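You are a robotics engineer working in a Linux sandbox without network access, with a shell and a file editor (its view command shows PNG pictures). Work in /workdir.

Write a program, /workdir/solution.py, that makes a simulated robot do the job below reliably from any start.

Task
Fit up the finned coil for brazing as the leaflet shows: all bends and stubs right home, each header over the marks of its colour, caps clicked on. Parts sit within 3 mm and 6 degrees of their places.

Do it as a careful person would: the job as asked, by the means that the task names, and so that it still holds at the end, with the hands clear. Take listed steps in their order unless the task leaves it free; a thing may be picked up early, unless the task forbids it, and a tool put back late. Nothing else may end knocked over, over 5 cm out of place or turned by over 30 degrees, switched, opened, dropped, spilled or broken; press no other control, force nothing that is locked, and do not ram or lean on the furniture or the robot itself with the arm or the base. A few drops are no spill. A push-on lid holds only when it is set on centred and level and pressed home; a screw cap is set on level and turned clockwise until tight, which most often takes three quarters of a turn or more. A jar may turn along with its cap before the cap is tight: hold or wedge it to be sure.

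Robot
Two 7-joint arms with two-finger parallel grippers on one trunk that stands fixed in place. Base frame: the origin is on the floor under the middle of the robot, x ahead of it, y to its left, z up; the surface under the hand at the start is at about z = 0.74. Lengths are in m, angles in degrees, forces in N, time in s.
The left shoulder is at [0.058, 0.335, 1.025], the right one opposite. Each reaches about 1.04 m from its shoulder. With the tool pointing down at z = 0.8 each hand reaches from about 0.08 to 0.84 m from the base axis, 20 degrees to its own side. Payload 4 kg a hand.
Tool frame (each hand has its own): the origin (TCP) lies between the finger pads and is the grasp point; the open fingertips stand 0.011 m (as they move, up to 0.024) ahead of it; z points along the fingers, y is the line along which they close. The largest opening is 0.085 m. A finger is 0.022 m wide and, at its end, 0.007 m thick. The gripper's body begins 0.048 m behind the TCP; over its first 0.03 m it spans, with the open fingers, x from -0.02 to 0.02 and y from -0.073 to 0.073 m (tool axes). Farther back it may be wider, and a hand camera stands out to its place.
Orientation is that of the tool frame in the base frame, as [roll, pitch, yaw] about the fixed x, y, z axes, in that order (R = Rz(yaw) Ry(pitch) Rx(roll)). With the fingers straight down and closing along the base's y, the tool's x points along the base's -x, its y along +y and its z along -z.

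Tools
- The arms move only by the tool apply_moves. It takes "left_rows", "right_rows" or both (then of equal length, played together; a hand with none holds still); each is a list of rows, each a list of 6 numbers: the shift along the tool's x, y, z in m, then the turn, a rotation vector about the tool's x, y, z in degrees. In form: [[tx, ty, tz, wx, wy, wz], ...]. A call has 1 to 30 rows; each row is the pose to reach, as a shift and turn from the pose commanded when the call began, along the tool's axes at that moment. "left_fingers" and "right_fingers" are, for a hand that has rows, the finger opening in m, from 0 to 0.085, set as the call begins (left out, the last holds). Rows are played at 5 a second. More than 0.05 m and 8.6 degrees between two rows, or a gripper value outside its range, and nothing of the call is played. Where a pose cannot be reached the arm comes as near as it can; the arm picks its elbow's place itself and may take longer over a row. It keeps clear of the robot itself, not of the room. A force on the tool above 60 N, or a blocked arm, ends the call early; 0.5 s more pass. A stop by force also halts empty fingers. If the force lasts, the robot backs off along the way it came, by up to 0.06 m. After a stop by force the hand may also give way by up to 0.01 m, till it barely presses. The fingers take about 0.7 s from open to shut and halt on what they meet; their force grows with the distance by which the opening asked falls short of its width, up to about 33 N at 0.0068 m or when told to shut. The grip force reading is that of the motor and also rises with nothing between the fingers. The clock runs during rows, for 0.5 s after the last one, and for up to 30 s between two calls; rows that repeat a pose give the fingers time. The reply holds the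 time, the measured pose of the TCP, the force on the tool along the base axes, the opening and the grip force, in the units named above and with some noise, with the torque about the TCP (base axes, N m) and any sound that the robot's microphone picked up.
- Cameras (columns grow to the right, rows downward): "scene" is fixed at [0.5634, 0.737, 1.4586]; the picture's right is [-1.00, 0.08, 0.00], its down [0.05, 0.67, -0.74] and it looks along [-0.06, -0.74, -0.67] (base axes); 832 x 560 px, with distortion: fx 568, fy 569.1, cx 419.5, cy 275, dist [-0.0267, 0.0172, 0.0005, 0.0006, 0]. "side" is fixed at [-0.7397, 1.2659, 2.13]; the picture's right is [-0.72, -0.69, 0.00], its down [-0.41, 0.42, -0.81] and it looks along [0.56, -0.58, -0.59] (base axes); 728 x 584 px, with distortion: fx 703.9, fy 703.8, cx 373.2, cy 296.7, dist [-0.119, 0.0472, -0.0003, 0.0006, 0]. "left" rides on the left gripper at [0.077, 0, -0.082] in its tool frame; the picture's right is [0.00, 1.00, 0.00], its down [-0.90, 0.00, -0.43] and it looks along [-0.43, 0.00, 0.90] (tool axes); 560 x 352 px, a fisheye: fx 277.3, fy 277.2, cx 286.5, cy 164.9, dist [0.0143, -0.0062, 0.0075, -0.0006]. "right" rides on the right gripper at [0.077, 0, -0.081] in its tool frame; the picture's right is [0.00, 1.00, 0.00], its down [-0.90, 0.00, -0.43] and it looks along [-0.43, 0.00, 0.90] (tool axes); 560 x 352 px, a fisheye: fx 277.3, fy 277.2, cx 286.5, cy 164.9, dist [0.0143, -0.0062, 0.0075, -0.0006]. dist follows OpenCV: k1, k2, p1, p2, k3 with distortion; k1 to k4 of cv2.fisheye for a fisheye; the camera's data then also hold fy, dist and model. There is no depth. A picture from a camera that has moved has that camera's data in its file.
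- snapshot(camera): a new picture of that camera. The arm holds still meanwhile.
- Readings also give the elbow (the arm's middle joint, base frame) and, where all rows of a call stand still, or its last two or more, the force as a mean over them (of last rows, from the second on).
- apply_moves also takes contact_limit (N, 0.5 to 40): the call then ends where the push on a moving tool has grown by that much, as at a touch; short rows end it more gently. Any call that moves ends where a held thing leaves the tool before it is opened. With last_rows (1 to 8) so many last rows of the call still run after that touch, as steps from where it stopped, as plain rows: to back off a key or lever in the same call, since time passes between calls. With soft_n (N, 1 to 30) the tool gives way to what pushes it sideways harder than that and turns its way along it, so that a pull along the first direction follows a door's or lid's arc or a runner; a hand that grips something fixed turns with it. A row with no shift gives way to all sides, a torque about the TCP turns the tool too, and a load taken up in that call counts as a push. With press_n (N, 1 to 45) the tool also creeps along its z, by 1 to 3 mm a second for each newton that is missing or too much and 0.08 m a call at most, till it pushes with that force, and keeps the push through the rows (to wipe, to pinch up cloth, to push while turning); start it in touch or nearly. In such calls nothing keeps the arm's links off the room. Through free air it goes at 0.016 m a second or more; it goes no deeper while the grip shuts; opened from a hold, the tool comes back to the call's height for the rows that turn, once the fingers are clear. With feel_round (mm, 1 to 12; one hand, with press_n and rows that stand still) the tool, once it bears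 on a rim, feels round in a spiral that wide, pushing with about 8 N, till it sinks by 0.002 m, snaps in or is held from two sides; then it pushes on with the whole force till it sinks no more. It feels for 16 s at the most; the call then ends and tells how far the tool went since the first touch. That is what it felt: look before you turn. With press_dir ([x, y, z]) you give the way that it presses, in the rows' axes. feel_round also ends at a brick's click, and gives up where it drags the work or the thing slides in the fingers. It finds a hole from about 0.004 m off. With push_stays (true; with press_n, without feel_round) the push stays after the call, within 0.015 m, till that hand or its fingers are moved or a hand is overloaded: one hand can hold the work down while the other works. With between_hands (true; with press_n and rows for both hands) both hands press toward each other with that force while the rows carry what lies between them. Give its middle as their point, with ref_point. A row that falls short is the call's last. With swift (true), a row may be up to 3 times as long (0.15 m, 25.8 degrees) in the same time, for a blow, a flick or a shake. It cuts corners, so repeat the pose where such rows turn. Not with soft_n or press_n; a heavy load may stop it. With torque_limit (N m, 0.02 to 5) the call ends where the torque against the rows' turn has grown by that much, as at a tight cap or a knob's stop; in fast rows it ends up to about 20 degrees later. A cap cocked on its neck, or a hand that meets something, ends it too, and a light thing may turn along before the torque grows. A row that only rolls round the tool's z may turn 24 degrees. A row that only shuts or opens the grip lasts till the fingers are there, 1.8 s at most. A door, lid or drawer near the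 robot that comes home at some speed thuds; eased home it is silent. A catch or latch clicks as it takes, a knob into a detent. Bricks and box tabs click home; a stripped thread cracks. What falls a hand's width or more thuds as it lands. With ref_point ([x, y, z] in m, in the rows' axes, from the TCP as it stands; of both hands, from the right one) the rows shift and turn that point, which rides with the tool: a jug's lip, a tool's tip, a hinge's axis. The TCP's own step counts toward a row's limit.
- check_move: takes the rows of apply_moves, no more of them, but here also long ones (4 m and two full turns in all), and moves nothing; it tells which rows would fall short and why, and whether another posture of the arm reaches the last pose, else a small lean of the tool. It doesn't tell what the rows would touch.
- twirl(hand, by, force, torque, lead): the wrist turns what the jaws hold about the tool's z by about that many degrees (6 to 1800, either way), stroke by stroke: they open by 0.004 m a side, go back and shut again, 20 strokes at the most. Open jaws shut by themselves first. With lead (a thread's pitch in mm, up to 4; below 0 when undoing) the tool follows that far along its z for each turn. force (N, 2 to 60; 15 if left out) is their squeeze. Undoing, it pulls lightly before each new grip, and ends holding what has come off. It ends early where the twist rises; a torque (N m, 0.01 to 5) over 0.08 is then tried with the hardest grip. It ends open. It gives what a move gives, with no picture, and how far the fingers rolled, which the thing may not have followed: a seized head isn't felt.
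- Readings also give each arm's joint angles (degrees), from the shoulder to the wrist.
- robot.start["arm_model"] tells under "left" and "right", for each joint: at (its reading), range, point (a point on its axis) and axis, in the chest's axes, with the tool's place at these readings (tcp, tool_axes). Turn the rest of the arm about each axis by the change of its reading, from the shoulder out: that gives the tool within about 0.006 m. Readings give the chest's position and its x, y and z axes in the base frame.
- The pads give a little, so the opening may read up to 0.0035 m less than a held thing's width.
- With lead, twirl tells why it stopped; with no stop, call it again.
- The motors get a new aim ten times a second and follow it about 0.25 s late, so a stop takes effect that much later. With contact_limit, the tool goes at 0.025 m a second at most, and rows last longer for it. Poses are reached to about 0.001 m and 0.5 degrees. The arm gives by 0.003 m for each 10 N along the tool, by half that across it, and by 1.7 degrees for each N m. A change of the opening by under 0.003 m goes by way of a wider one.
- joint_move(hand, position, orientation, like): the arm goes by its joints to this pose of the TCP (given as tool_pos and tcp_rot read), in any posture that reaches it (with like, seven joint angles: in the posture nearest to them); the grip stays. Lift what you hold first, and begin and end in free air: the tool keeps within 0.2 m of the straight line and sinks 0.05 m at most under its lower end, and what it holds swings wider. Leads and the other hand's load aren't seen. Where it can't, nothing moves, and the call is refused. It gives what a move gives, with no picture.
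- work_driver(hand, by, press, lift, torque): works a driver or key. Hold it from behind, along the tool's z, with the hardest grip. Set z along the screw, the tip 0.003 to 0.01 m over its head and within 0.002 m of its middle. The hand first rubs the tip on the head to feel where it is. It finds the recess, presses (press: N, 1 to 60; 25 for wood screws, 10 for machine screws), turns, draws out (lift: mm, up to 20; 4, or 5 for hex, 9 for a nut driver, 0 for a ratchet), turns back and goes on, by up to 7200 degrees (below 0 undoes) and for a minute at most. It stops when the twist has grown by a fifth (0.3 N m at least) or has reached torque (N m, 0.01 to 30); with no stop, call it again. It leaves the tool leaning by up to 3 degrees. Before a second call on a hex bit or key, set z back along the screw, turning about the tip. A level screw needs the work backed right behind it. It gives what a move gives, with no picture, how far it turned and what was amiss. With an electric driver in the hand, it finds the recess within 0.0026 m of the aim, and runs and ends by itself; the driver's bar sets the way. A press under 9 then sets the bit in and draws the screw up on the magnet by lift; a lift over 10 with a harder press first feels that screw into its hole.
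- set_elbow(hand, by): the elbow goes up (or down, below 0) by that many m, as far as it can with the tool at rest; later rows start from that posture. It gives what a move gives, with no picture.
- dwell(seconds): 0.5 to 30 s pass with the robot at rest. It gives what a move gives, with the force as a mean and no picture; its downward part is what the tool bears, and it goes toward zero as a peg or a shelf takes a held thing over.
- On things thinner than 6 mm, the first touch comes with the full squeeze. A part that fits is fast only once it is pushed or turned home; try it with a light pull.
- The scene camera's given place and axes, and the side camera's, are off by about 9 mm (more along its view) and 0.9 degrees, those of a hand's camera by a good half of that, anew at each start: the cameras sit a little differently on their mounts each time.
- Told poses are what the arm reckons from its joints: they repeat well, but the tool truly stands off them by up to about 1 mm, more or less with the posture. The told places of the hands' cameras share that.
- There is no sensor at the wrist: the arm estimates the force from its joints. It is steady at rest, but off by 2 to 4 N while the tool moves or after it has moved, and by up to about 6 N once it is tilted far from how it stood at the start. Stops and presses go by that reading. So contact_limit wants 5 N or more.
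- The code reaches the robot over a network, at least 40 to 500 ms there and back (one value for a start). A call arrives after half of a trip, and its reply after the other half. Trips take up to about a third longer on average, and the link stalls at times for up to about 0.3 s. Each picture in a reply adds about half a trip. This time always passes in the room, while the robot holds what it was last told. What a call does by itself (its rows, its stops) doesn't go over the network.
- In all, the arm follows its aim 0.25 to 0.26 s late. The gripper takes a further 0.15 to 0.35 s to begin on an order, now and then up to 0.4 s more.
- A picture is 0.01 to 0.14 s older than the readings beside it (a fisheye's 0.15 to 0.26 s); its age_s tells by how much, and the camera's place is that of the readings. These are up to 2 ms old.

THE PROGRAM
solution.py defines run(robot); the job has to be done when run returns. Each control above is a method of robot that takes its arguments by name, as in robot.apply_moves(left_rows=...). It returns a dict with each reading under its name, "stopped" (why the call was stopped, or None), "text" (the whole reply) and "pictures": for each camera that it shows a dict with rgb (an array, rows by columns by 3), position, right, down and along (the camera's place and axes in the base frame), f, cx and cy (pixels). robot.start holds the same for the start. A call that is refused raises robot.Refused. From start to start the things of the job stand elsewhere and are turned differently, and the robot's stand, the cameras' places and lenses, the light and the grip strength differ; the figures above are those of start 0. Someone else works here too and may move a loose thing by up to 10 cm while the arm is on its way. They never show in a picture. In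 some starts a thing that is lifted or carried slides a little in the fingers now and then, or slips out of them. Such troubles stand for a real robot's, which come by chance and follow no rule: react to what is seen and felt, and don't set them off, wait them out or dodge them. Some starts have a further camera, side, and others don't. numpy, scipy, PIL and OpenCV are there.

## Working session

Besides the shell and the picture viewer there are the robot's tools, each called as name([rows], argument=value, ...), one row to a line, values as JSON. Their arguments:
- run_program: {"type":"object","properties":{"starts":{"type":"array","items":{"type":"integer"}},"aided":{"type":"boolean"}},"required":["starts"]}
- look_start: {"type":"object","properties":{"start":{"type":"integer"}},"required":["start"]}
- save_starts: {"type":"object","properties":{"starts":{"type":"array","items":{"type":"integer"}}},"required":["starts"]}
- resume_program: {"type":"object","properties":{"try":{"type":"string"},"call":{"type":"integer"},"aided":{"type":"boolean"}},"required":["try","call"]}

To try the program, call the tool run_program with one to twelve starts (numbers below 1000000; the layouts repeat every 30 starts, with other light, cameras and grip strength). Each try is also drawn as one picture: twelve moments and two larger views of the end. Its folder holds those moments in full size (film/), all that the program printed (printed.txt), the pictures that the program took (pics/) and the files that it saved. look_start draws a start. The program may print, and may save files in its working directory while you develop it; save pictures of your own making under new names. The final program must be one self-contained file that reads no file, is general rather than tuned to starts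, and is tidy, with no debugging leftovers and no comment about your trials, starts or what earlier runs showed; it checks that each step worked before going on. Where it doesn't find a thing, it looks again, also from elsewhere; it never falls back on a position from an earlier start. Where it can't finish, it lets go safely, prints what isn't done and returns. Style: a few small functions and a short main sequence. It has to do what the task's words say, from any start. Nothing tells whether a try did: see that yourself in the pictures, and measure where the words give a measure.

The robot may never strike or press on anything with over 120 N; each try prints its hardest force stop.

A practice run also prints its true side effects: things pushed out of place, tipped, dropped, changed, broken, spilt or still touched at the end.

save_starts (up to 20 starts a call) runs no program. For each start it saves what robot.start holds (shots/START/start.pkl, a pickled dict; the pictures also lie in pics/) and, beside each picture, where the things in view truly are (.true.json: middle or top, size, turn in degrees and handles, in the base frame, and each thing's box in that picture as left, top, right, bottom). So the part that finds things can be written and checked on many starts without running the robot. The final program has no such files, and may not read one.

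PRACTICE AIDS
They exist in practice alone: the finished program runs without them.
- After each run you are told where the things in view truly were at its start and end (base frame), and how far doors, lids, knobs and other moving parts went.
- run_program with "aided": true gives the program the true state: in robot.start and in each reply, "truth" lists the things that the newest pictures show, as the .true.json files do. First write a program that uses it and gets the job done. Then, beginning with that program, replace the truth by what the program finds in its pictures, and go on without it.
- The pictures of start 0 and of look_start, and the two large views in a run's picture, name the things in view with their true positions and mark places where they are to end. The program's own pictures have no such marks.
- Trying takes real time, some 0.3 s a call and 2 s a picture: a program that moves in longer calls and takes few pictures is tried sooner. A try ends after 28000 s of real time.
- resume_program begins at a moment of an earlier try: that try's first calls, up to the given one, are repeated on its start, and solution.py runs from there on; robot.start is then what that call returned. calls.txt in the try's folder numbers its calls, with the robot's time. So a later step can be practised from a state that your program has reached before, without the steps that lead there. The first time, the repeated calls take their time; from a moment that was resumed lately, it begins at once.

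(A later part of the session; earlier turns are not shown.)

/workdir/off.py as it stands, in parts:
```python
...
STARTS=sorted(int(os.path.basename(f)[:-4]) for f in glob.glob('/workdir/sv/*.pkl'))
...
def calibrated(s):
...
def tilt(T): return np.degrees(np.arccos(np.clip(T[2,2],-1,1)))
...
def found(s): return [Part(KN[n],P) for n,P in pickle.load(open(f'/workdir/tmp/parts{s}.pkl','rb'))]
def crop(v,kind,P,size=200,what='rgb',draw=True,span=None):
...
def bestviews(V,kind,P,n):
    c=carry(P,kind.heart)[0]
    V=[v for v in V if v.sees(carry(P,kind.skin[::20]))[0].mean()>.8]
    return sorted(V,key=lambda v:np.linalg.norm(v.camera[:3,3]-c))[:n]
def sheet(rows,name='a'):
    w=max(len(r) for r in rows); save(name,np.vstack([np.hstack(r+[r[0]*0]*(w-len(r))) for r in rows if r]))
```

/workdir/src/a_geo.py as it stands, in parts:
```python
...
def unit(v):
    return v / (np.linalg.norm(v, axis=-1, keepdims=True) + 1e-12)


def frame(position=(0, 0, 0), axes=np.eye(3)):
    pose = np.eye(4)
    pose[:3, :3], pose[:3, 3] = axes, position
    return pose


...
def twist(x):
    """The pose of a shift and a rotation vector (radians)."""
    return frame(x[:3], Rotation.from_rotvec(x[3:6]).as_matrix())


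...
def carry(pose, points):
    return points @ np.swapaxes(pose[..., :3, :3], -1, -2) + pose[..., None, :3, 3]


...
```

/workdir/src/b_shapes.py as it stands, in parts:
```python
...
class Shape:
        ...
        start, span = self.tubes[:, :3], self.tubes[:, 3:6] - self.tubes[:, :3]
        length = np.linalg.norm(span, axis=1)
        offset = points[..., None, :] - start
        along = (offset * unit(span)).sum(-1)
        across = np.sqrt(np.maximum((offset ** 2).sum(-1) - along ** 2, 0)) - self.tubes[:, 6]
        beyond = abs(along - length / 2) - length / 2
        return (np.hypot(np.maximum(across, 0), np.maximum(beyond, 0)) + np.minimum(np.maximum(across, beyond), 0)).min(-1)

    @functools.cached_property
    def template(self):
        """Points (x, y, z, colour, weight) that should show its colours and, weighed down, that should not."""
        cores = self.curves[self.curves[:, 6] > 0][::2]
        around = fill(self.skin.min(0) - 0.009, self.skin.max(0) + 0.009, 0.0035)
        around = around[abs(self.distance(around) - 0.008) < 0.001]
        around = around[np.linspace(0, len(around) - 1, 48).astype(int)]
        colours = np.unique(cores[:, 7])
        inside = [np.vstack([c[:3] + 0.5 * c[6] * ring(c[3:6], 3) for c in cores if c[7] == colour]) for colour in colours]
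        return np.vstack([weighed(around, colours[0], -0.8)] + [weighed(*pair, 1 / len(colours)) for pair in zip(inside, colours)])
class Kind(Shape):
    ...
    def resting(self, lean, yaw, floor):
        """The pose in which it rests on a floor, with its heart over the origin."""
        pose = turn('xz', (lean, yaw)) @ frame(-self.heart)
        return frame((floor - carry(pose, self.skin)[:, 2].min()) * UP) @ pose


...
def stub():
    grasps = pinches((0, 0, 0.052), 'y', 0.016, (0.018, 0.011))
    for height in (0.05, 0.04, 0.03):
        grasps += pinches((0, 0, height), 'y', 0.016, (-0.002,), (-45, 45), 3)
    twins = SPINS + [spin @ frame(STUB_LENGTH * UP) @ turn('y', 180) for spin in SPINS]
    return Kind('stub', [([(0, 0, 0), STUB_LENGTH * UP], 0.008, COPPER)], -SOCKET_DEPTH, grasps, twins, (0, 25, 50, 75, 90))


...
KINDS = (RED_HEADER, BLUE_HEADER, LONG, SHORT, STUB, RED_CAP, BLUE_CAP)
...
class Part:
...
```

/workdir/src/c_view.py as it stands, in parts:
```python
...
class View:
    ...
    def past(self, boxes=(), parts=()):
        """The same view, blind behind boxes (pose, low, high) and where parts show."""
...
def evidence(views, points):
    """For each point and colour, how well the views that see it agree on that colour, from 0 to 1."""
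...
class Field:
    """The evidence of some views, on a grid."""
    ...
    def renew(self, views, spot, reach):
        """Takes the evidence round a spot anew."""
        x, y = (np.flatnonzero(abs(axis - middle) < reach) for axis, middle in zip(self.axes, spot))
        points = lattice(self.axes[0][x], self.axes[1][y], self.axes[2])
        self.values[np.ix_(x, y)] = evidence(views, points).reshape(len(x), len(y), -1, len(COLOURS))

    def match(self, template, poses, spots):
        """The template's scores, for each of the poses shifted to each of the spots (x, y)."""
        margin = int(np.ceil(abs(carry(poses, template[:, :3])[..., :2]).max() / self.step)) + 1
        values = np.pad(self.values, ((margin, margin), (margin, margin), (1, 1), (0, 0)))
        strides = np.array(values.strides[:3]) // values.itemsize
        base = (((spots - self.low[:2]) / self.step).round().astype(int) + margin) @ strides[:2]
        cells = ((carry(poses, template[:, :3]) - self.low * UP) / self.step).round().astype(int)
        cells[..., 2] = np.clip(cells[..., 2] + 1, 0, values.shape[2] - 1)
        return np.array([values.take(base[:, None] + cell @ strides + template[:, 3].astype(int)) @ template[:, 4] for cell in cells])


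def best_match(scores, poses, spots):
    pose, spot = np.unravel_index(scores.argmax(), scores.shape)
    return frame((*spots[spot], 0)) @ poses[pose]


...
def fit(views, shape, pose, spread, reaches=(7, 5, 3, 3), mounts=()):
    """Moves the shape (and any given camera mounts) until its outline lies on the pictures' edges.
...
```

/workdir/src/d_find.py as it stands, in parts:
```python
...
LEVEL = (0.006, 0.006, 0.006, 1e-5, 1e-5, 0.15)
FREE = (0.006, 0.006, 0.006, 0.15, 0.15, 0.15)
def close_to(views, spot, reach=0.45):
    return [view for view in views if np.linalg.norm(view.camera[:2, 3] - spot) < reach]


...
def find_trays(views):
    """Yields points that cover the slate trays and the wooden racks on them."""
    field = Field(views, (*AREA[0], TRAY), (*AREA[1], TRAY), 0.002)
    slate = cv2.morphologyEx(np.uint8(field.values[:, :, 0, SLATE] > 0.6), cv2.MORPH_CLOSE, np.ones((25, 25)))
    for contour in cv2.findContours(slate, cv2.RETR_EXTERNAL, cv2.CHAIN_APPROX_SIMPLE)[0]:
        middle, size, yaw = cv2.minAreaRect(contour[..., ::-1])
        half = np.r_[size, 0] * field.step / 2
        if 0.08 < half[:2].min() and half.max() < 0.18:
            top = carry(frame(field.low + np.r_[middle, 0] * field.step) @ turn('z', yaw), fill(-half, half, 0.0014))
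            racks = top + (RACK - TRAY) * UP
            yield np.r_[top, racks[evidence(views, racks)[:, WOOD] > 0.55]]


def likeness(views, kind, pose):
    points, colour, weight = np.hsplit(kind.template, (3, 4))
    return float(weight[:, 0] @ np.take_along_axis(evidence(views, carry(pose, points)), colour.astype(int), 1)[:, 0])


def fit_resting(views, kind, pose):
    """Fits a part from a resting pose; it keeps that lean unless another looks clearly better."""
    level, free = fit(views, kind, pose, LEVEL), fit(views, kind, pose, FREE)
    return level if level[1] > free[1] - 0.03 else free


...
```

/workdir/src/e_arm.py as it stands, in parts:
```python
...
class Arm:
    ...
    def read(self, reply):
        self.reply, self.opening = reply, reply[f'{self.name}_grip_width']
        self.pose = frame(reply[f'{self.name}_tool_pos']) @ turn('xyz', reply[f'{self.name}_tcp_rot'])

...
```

View /workdir/tmp/a.png

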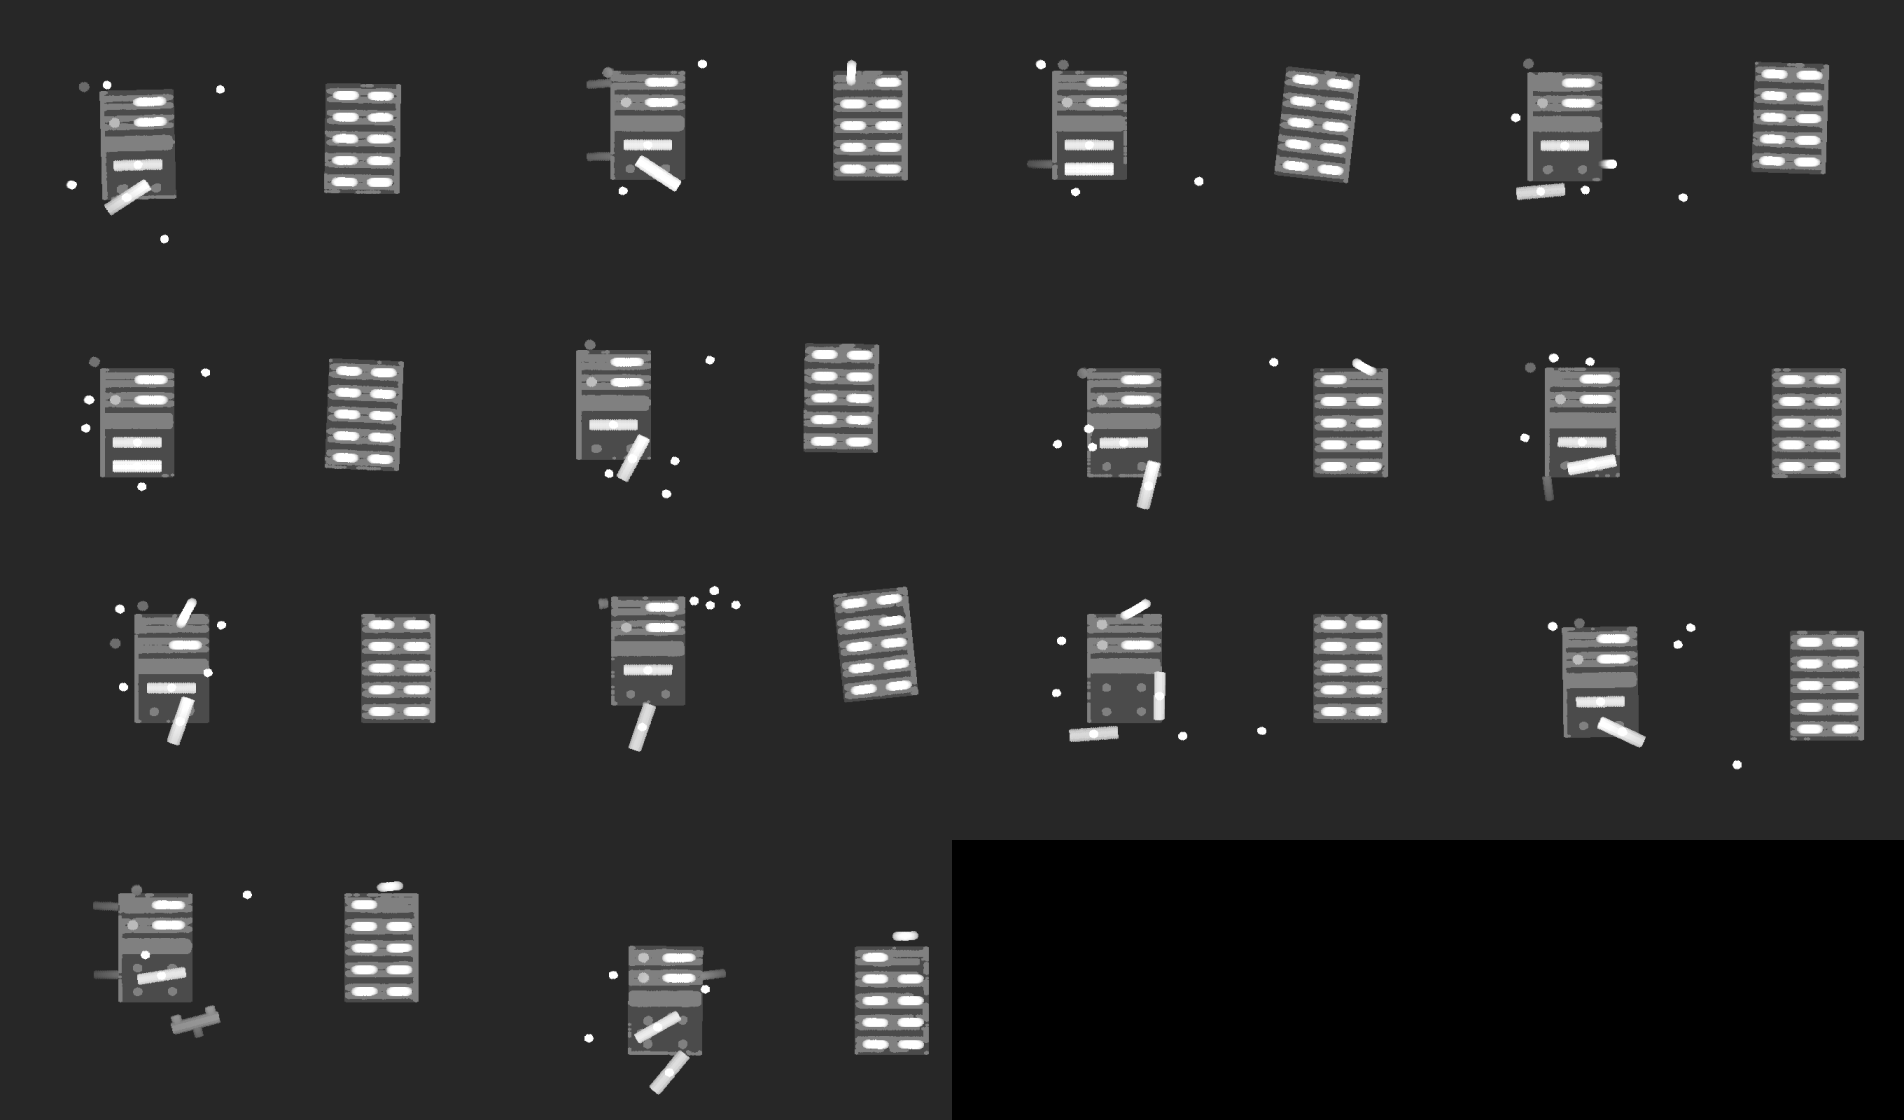

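```bash
cd /workdir && python3 - <<'EOF'
s=open('src/d_find.py').read()
s=s.replace("racks[evidence(views, racks)[:, WOOD] > 0.55]]","racks[np.minimum(evidence(views, racks), evidence(views, top))[:, WOOD] > 0.5]]")
open('src/d_find.py','w').write(s)
EOF
cat > c11.py <<'EOF'
from off import *
from multiprocessing import Pool
def one(s):
    V,T,Lf=calibrated(s); sc=[(T,*COIL_BOX),(Lf,*LEAFLET_BOX)]; F=found(s); o=f'{s}'
    for p in F:
        k=p.kind; near=[v.past(sc,[q for q in F if q is not p]) for v in close_to(V,p.spot)]
        P,sh=fit(near,k,p.pose,FREE); t=tilt(P)
        lean=min((0,90,180),key=lambda l:abs(l-t))
        if abs(t-lean)<2.5: continue
        axis=unit(np.cross(P[:3,2],UP)); h=frame(carry(P,k.heart)[0])
        Q=h@twist(np.r_[0,0,0,axis*np.radians(t-lean)])@np.linalg.inv(h)@P
        Q,sl=fit(near,k,Q,LEVEL)
        o+=f' {k.name[:1]+k.name.split()[-1][:2]}(t{t:.0f} {sh:.2f} {sl:.2f})'
    return o
if __name__=='__main__':
    for o in Pool(2).imap(one,STARTS): print(o)
EOF
OMP_NUM_THREADS=1 python3 c11.py; python3 -c "
from off import *
rows=[]
for s in (1,2,7,12,29):
    V,T,Lf=calibrated(s)
    for p in found(s):
        if p.kind is STUB and tilt(p.pose)>60: rows.append([crop(v,STUB,p.pose) for v in bestviews(V,STUB,p.pose,6)])
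sheet(rows)"
```

```text
0 bhe(t7 0.67 0.50) lbe(t3 0.68 0.67) sst(t3 0.95 0.97) sbe(t6 0.57 0.57) sbe(t4 0.58 0.61) sbe(t3 0.58 0.58) sbe(t4 0.61 0.58)
1 sbe(t3 0.64 0.66) sbe(t3 0.69 0.71) sbe(t9 0.80 0.69) sst(t94 0.74 0.69) sst(t87 0.72 0.69) rca(t26 0.88 0.68)
2 sst(t84 0.69 0.65) sst(t3 0.90 0.88) lbe(t3 0.63 0.62)
3 sbe(t3 0.65 0.66) sbe(t3 0.70 0.68) sst(t30 0.86 0.12) rca(t3 0.90 0.90)
4 sbe(t3 0.69 0.66) sbe(t3 0.68 0.67) sst(t3 0.92 0.88) rca(t3 0.97 0.96)
5 bhe(t6 0.71 0.57) lbe(t3 0.67 0.68) sbe(t3 0.66 0.67)
6 rhe(t3 0.87 0.85) bhe(t6 0.65 0.53) rca(t22 0.85 0.69) bca(t3 0.88 0.86) sbe(t11 0.77 0.62)
7 sbe(t3 0.73 0.74) sst(t83 0.86 0.84) lbe(t5 0.52 0.57)
8 bhe(t6 0.71 0.55) lbe(t6 0.72 0.66) sbe(t3 0.70 0.67) sbe(t3 0.64 0.66) rca(t6 0.93 0.94)
9 sbe(t3 0.67 0.66) sst(t3 0.67 0.62)
10 lbe(t8 0.81 0.71) rca(t3 0.80 0.79) bca(t3 0.90 0.89)
11 bhe(t7 0.72 0.58) sbe(t3 0.69 0.65) bca(t3 0.90 0.90)
12 bhe(t99 0.66 0.60) sbe(t3 0.67 0.65) sbe(t3 0.65 0.66) sst(t96 0.84 0.75) sst(t86 0.84 0.78) sst(t3 0.71 0.67) rca(t14 0.90 0.88)
29 sbe(t3 0.66 0.66) sst(t81 0.84 0.76) sst(t4 0.67 0.70) rca(t3 0.74 0.74) bca(t9 0.77 0.75) sbe(t3 0.62 0.64) sbe(t4 0.71 0.71)
```

View /workdir/tmp/a.png

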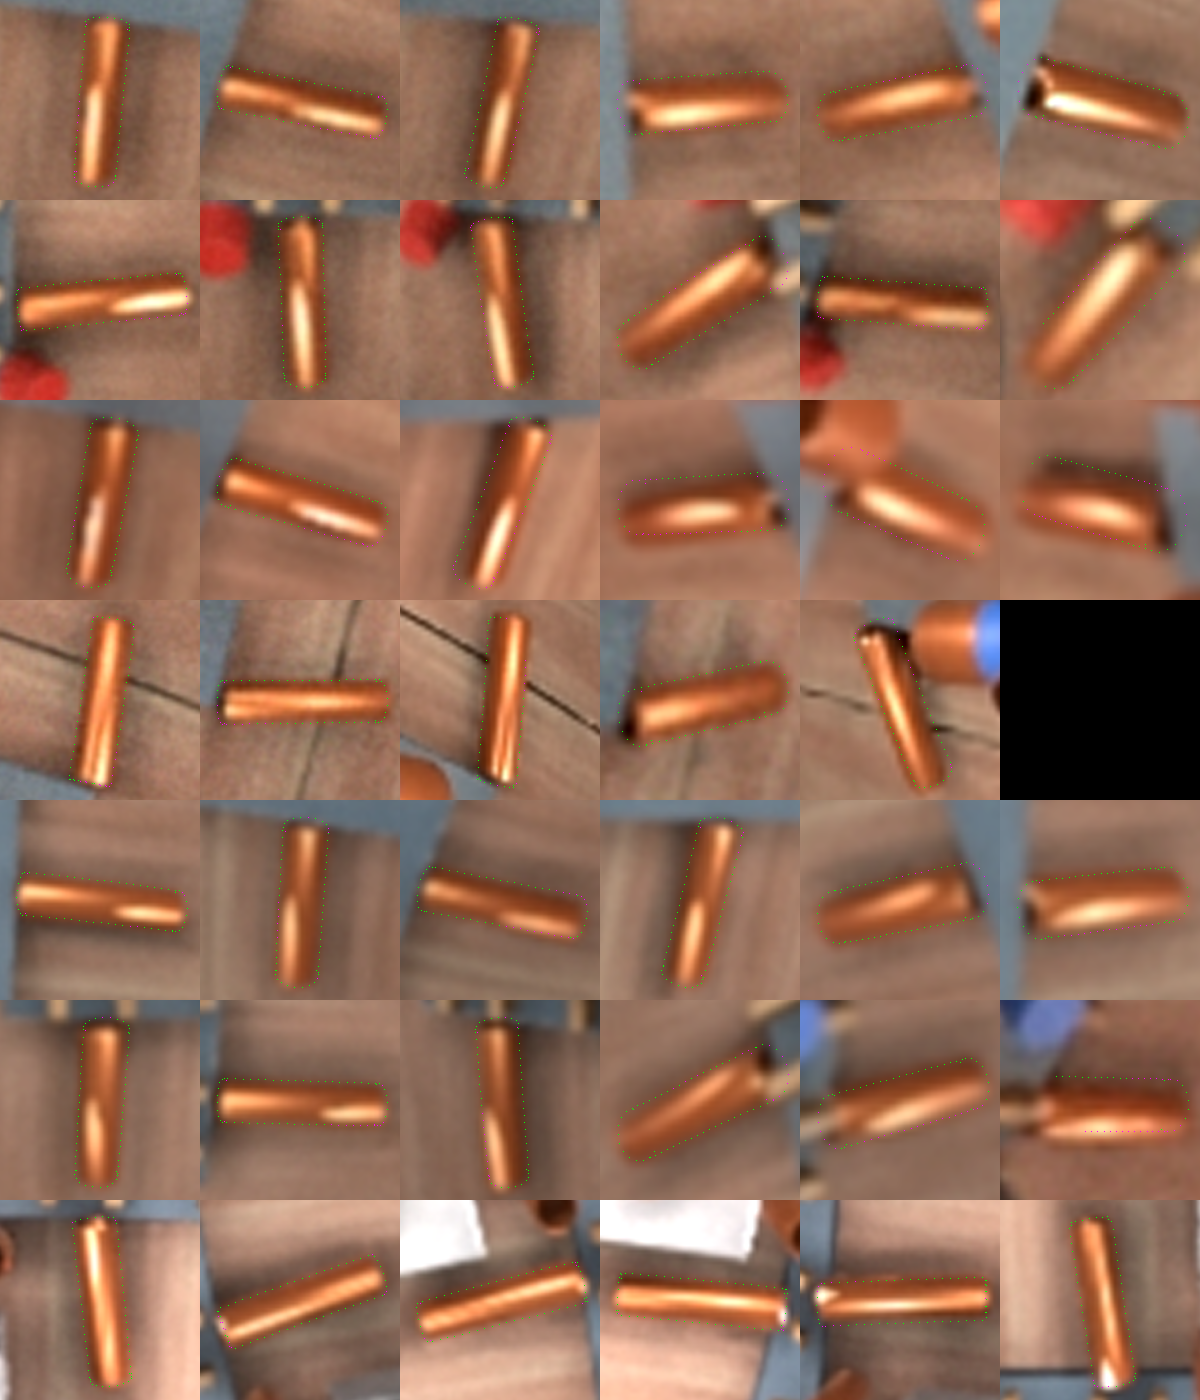

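```bash
cd /workdir && python3 - <<'EOF'
s=open('src/d_find.py').read()
i=s.index('def fit_resting')
s=s[:i]+'''def fit_resting(views, kind, starts):
    """The best fit from starts (by lean), and its share. It takes a steady lean where that is all but the same."""
    fits = [fit(views, kind, start, FREE) for start in starts.values()]
    pose, share = max(fits, key=lambda found: likeness(views, kind, found[0]) + found[1])
    for lean in starts.keys() & kind.leans:
        steady = fit(views, kind, starts[lean], LEVEL)[0]
        if kind.gap(steady, pose) < 0.004:
            return steady, share
    return pose, share


def find_parts(views, wanted, area, floors):
    """Yields up to wanted[kind] parts that rest on or near one of the floors, the clearest first."""
    field = Field(views, (*area[0], floors[0] + 0.004), (*area[1], floors[0] + 0.08), 0.004)
    for least, kind in itertools.product((0.63, 0.5), KINDS):
        if not wanted[kind]:
            continue
        leans = (*kind.leans, 30, 60)
        rests = np.array([[kind.resting(lean, yaw, floor) for floor in floors for yaw in range(0, 360, 12)] for lean in leans])
        spots = np.argwhere(field.values[..., kind.colour].max(2) > 0.3) * field.step + field.low[:2]
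        scores, misses = field.match(kind.template, rests, spots), 0
        while wanted[kind] and misses < 4 and len(spots) and scores.max() > 0.15:
            spot = spots[scores.max((0, 1)).argmax()]
            distance, near = np.linalg.norm(spots - spot, axis=1), close_to(views, spot)
            starts = {lean: best_match(score, poses, spots) for lean, score, poses in zip(leans, scores * (distance < 0.02), rests)
                      if score.max() > 0.6 * scores.max()}
            pose, share = fit_resting(near, kind, starts)
            if share < least or likeness(near, kind, pose) < 0.15:
                scores[..., distance < 0.02], misses = 0, misses + 1
                continue
            part = Part(kind, pose)
            views = [view.past(parts=[part]) for view in views]
            field.renew(close_to(views, spot, 0.6), spot, 0.11)
            scores[..., distance < 0.14] = field.match(kind.template, rests, spots[distance < 0.14])
            wanted[kind] -= 1
            yield part
'''
open('src/d_find.py','w').write(s)
def sub(f,a,b,n=1):
    s=open(f).read(); assert s.count(a)>=1,(f,a); open(f,'w').write(s.replace(a,b,n))
sub('src/b_shapes.py','''    @functools.cached_property
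    def template''','''    def gap(self, pose, other):
        """How far, at the most, it stands out of itself from one pose to the other."""
        return self.distance(carry(np.linalg.inv(pose) @ other, self.skin)).max()

    @functools.cached_property
    def template''')
sub('src/b_shapes.py','(0, 25, 50, 75, 90)','(0, 90)')
sub('src/c_view.py','''        return np.array([values.take(base[:, None] + cell @ strides + template[:, 3].astype(int)) @ template[:, 4] for cell in cells])''',
'''        offsets = cells @ strides + template[:, 3].astype(int)
        return np.apply_along_axis(lambda offset: values.take(base[:, None] + offset) @ template[:, 4], -1, offsets)''')
EOF
OMP_NUM_THREADS=1 python3 c5.py
```

```text
0 12s 1s n=20 trays=2 rhe(t0 z0.749) bhe(t6 z0.744) sst(t0 z0.740) rca(t90 z0.747) bca(t0 z0.760)
1 13s 1s n=20 trays=2 rhe(t0 z0.751) bhe(t0 z0.751) sbe(t0 T11 e3.8) sst(t0 z0.740) sst(t90 T90 e1.6) sst(t90 T90 e2.3) rca(t29 z0.746) bca(t0 z0.762)
2 13s 1s n=20 trays=2 rhe(t0 z0.750) bhe(t0 z0.750) sst(t90 z0.745) rca(t0 z0.742) bca(t0 z0.761)
3 12s 1s n=20 trays=2 rhe(t0 z0.749) bhe(t0 z0.739) sst(t0 z0.740) sst(t31 T31 e1.8) rca(t20 z0.740) bca(t0 z0.759)
4 12s 1s n=20 trays=2 rhe(t0 z0.750) bhe(t0 z0.750) sst(t0 z0.739) rca(t0 z0.742) bca(t0 z0.761)
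5 12s 1s n=20 trays=2 rhe(t0 z0.750) bhe(t5 z0.746) sst(t0 z0.738) rca(t0 z0.743) bca(t0 z0.761)
6 13s 1s n=20 trays=2 rhe(t0 z0.750) bhe(t6 z0.745) sst(t0 z0.739) rca(t0 z0.745) bca(t0 z0.760) sbe(t14 T12 e1.5)
7 14s 1s n=20 trays=2 rhe(t0 z0.749) sst(t0 z0.741) sst(t90 T90 e1.1) rca(t0 z0.741) bca(t0 z0.761) bhe(t0 z0.748)
8 12s 1s n=20 trays=2 rhe(t0 z0.750) bhe(t5 z0.746) lbe(t6 T7 e1.3) sst(t0 z0.739) rca(t0 z0.741) bca(t0 z0.741)
9 13s 1s n=20 trays=2 rhe(t0 z0.750) bhe(t0 z0.740) sst(t0 z0.740) rca(t90 z0.750) bca(t0 z0.760)
10 13s 1s n=20 trays=2 rhe(t0 z0.750) bhe(t0 z0.740) lbe(t8 T7 e1.1) sst(t0 z0.739) rca(t0 z0.760) bca(t0 z0.760) sbe(t10 T0 e5.6)
11 12s 1s n=20 trays=2 rhe(t0 z0.750) bhe(t6 z0.746) sst(t0 z0.739) rca(t0 z0.741) bca(t0 z0.761)
12 13s 1s n=20 trays=2 rhe(t0 z0.749) bhe(t99 z0.759) sst(t90 T90 e2.5) sst(t90 z0.746) rca(t0 z0.743) bca(t0 z0.760) lbe(t8 T0 e2.2)
29 17s 1s n=20 trays=2 rhe(t0 z0.750) sst(t81 z0.746) rca(t0 z0.762) bca(t0 z0.761) bhe(t0 z0.741)
```

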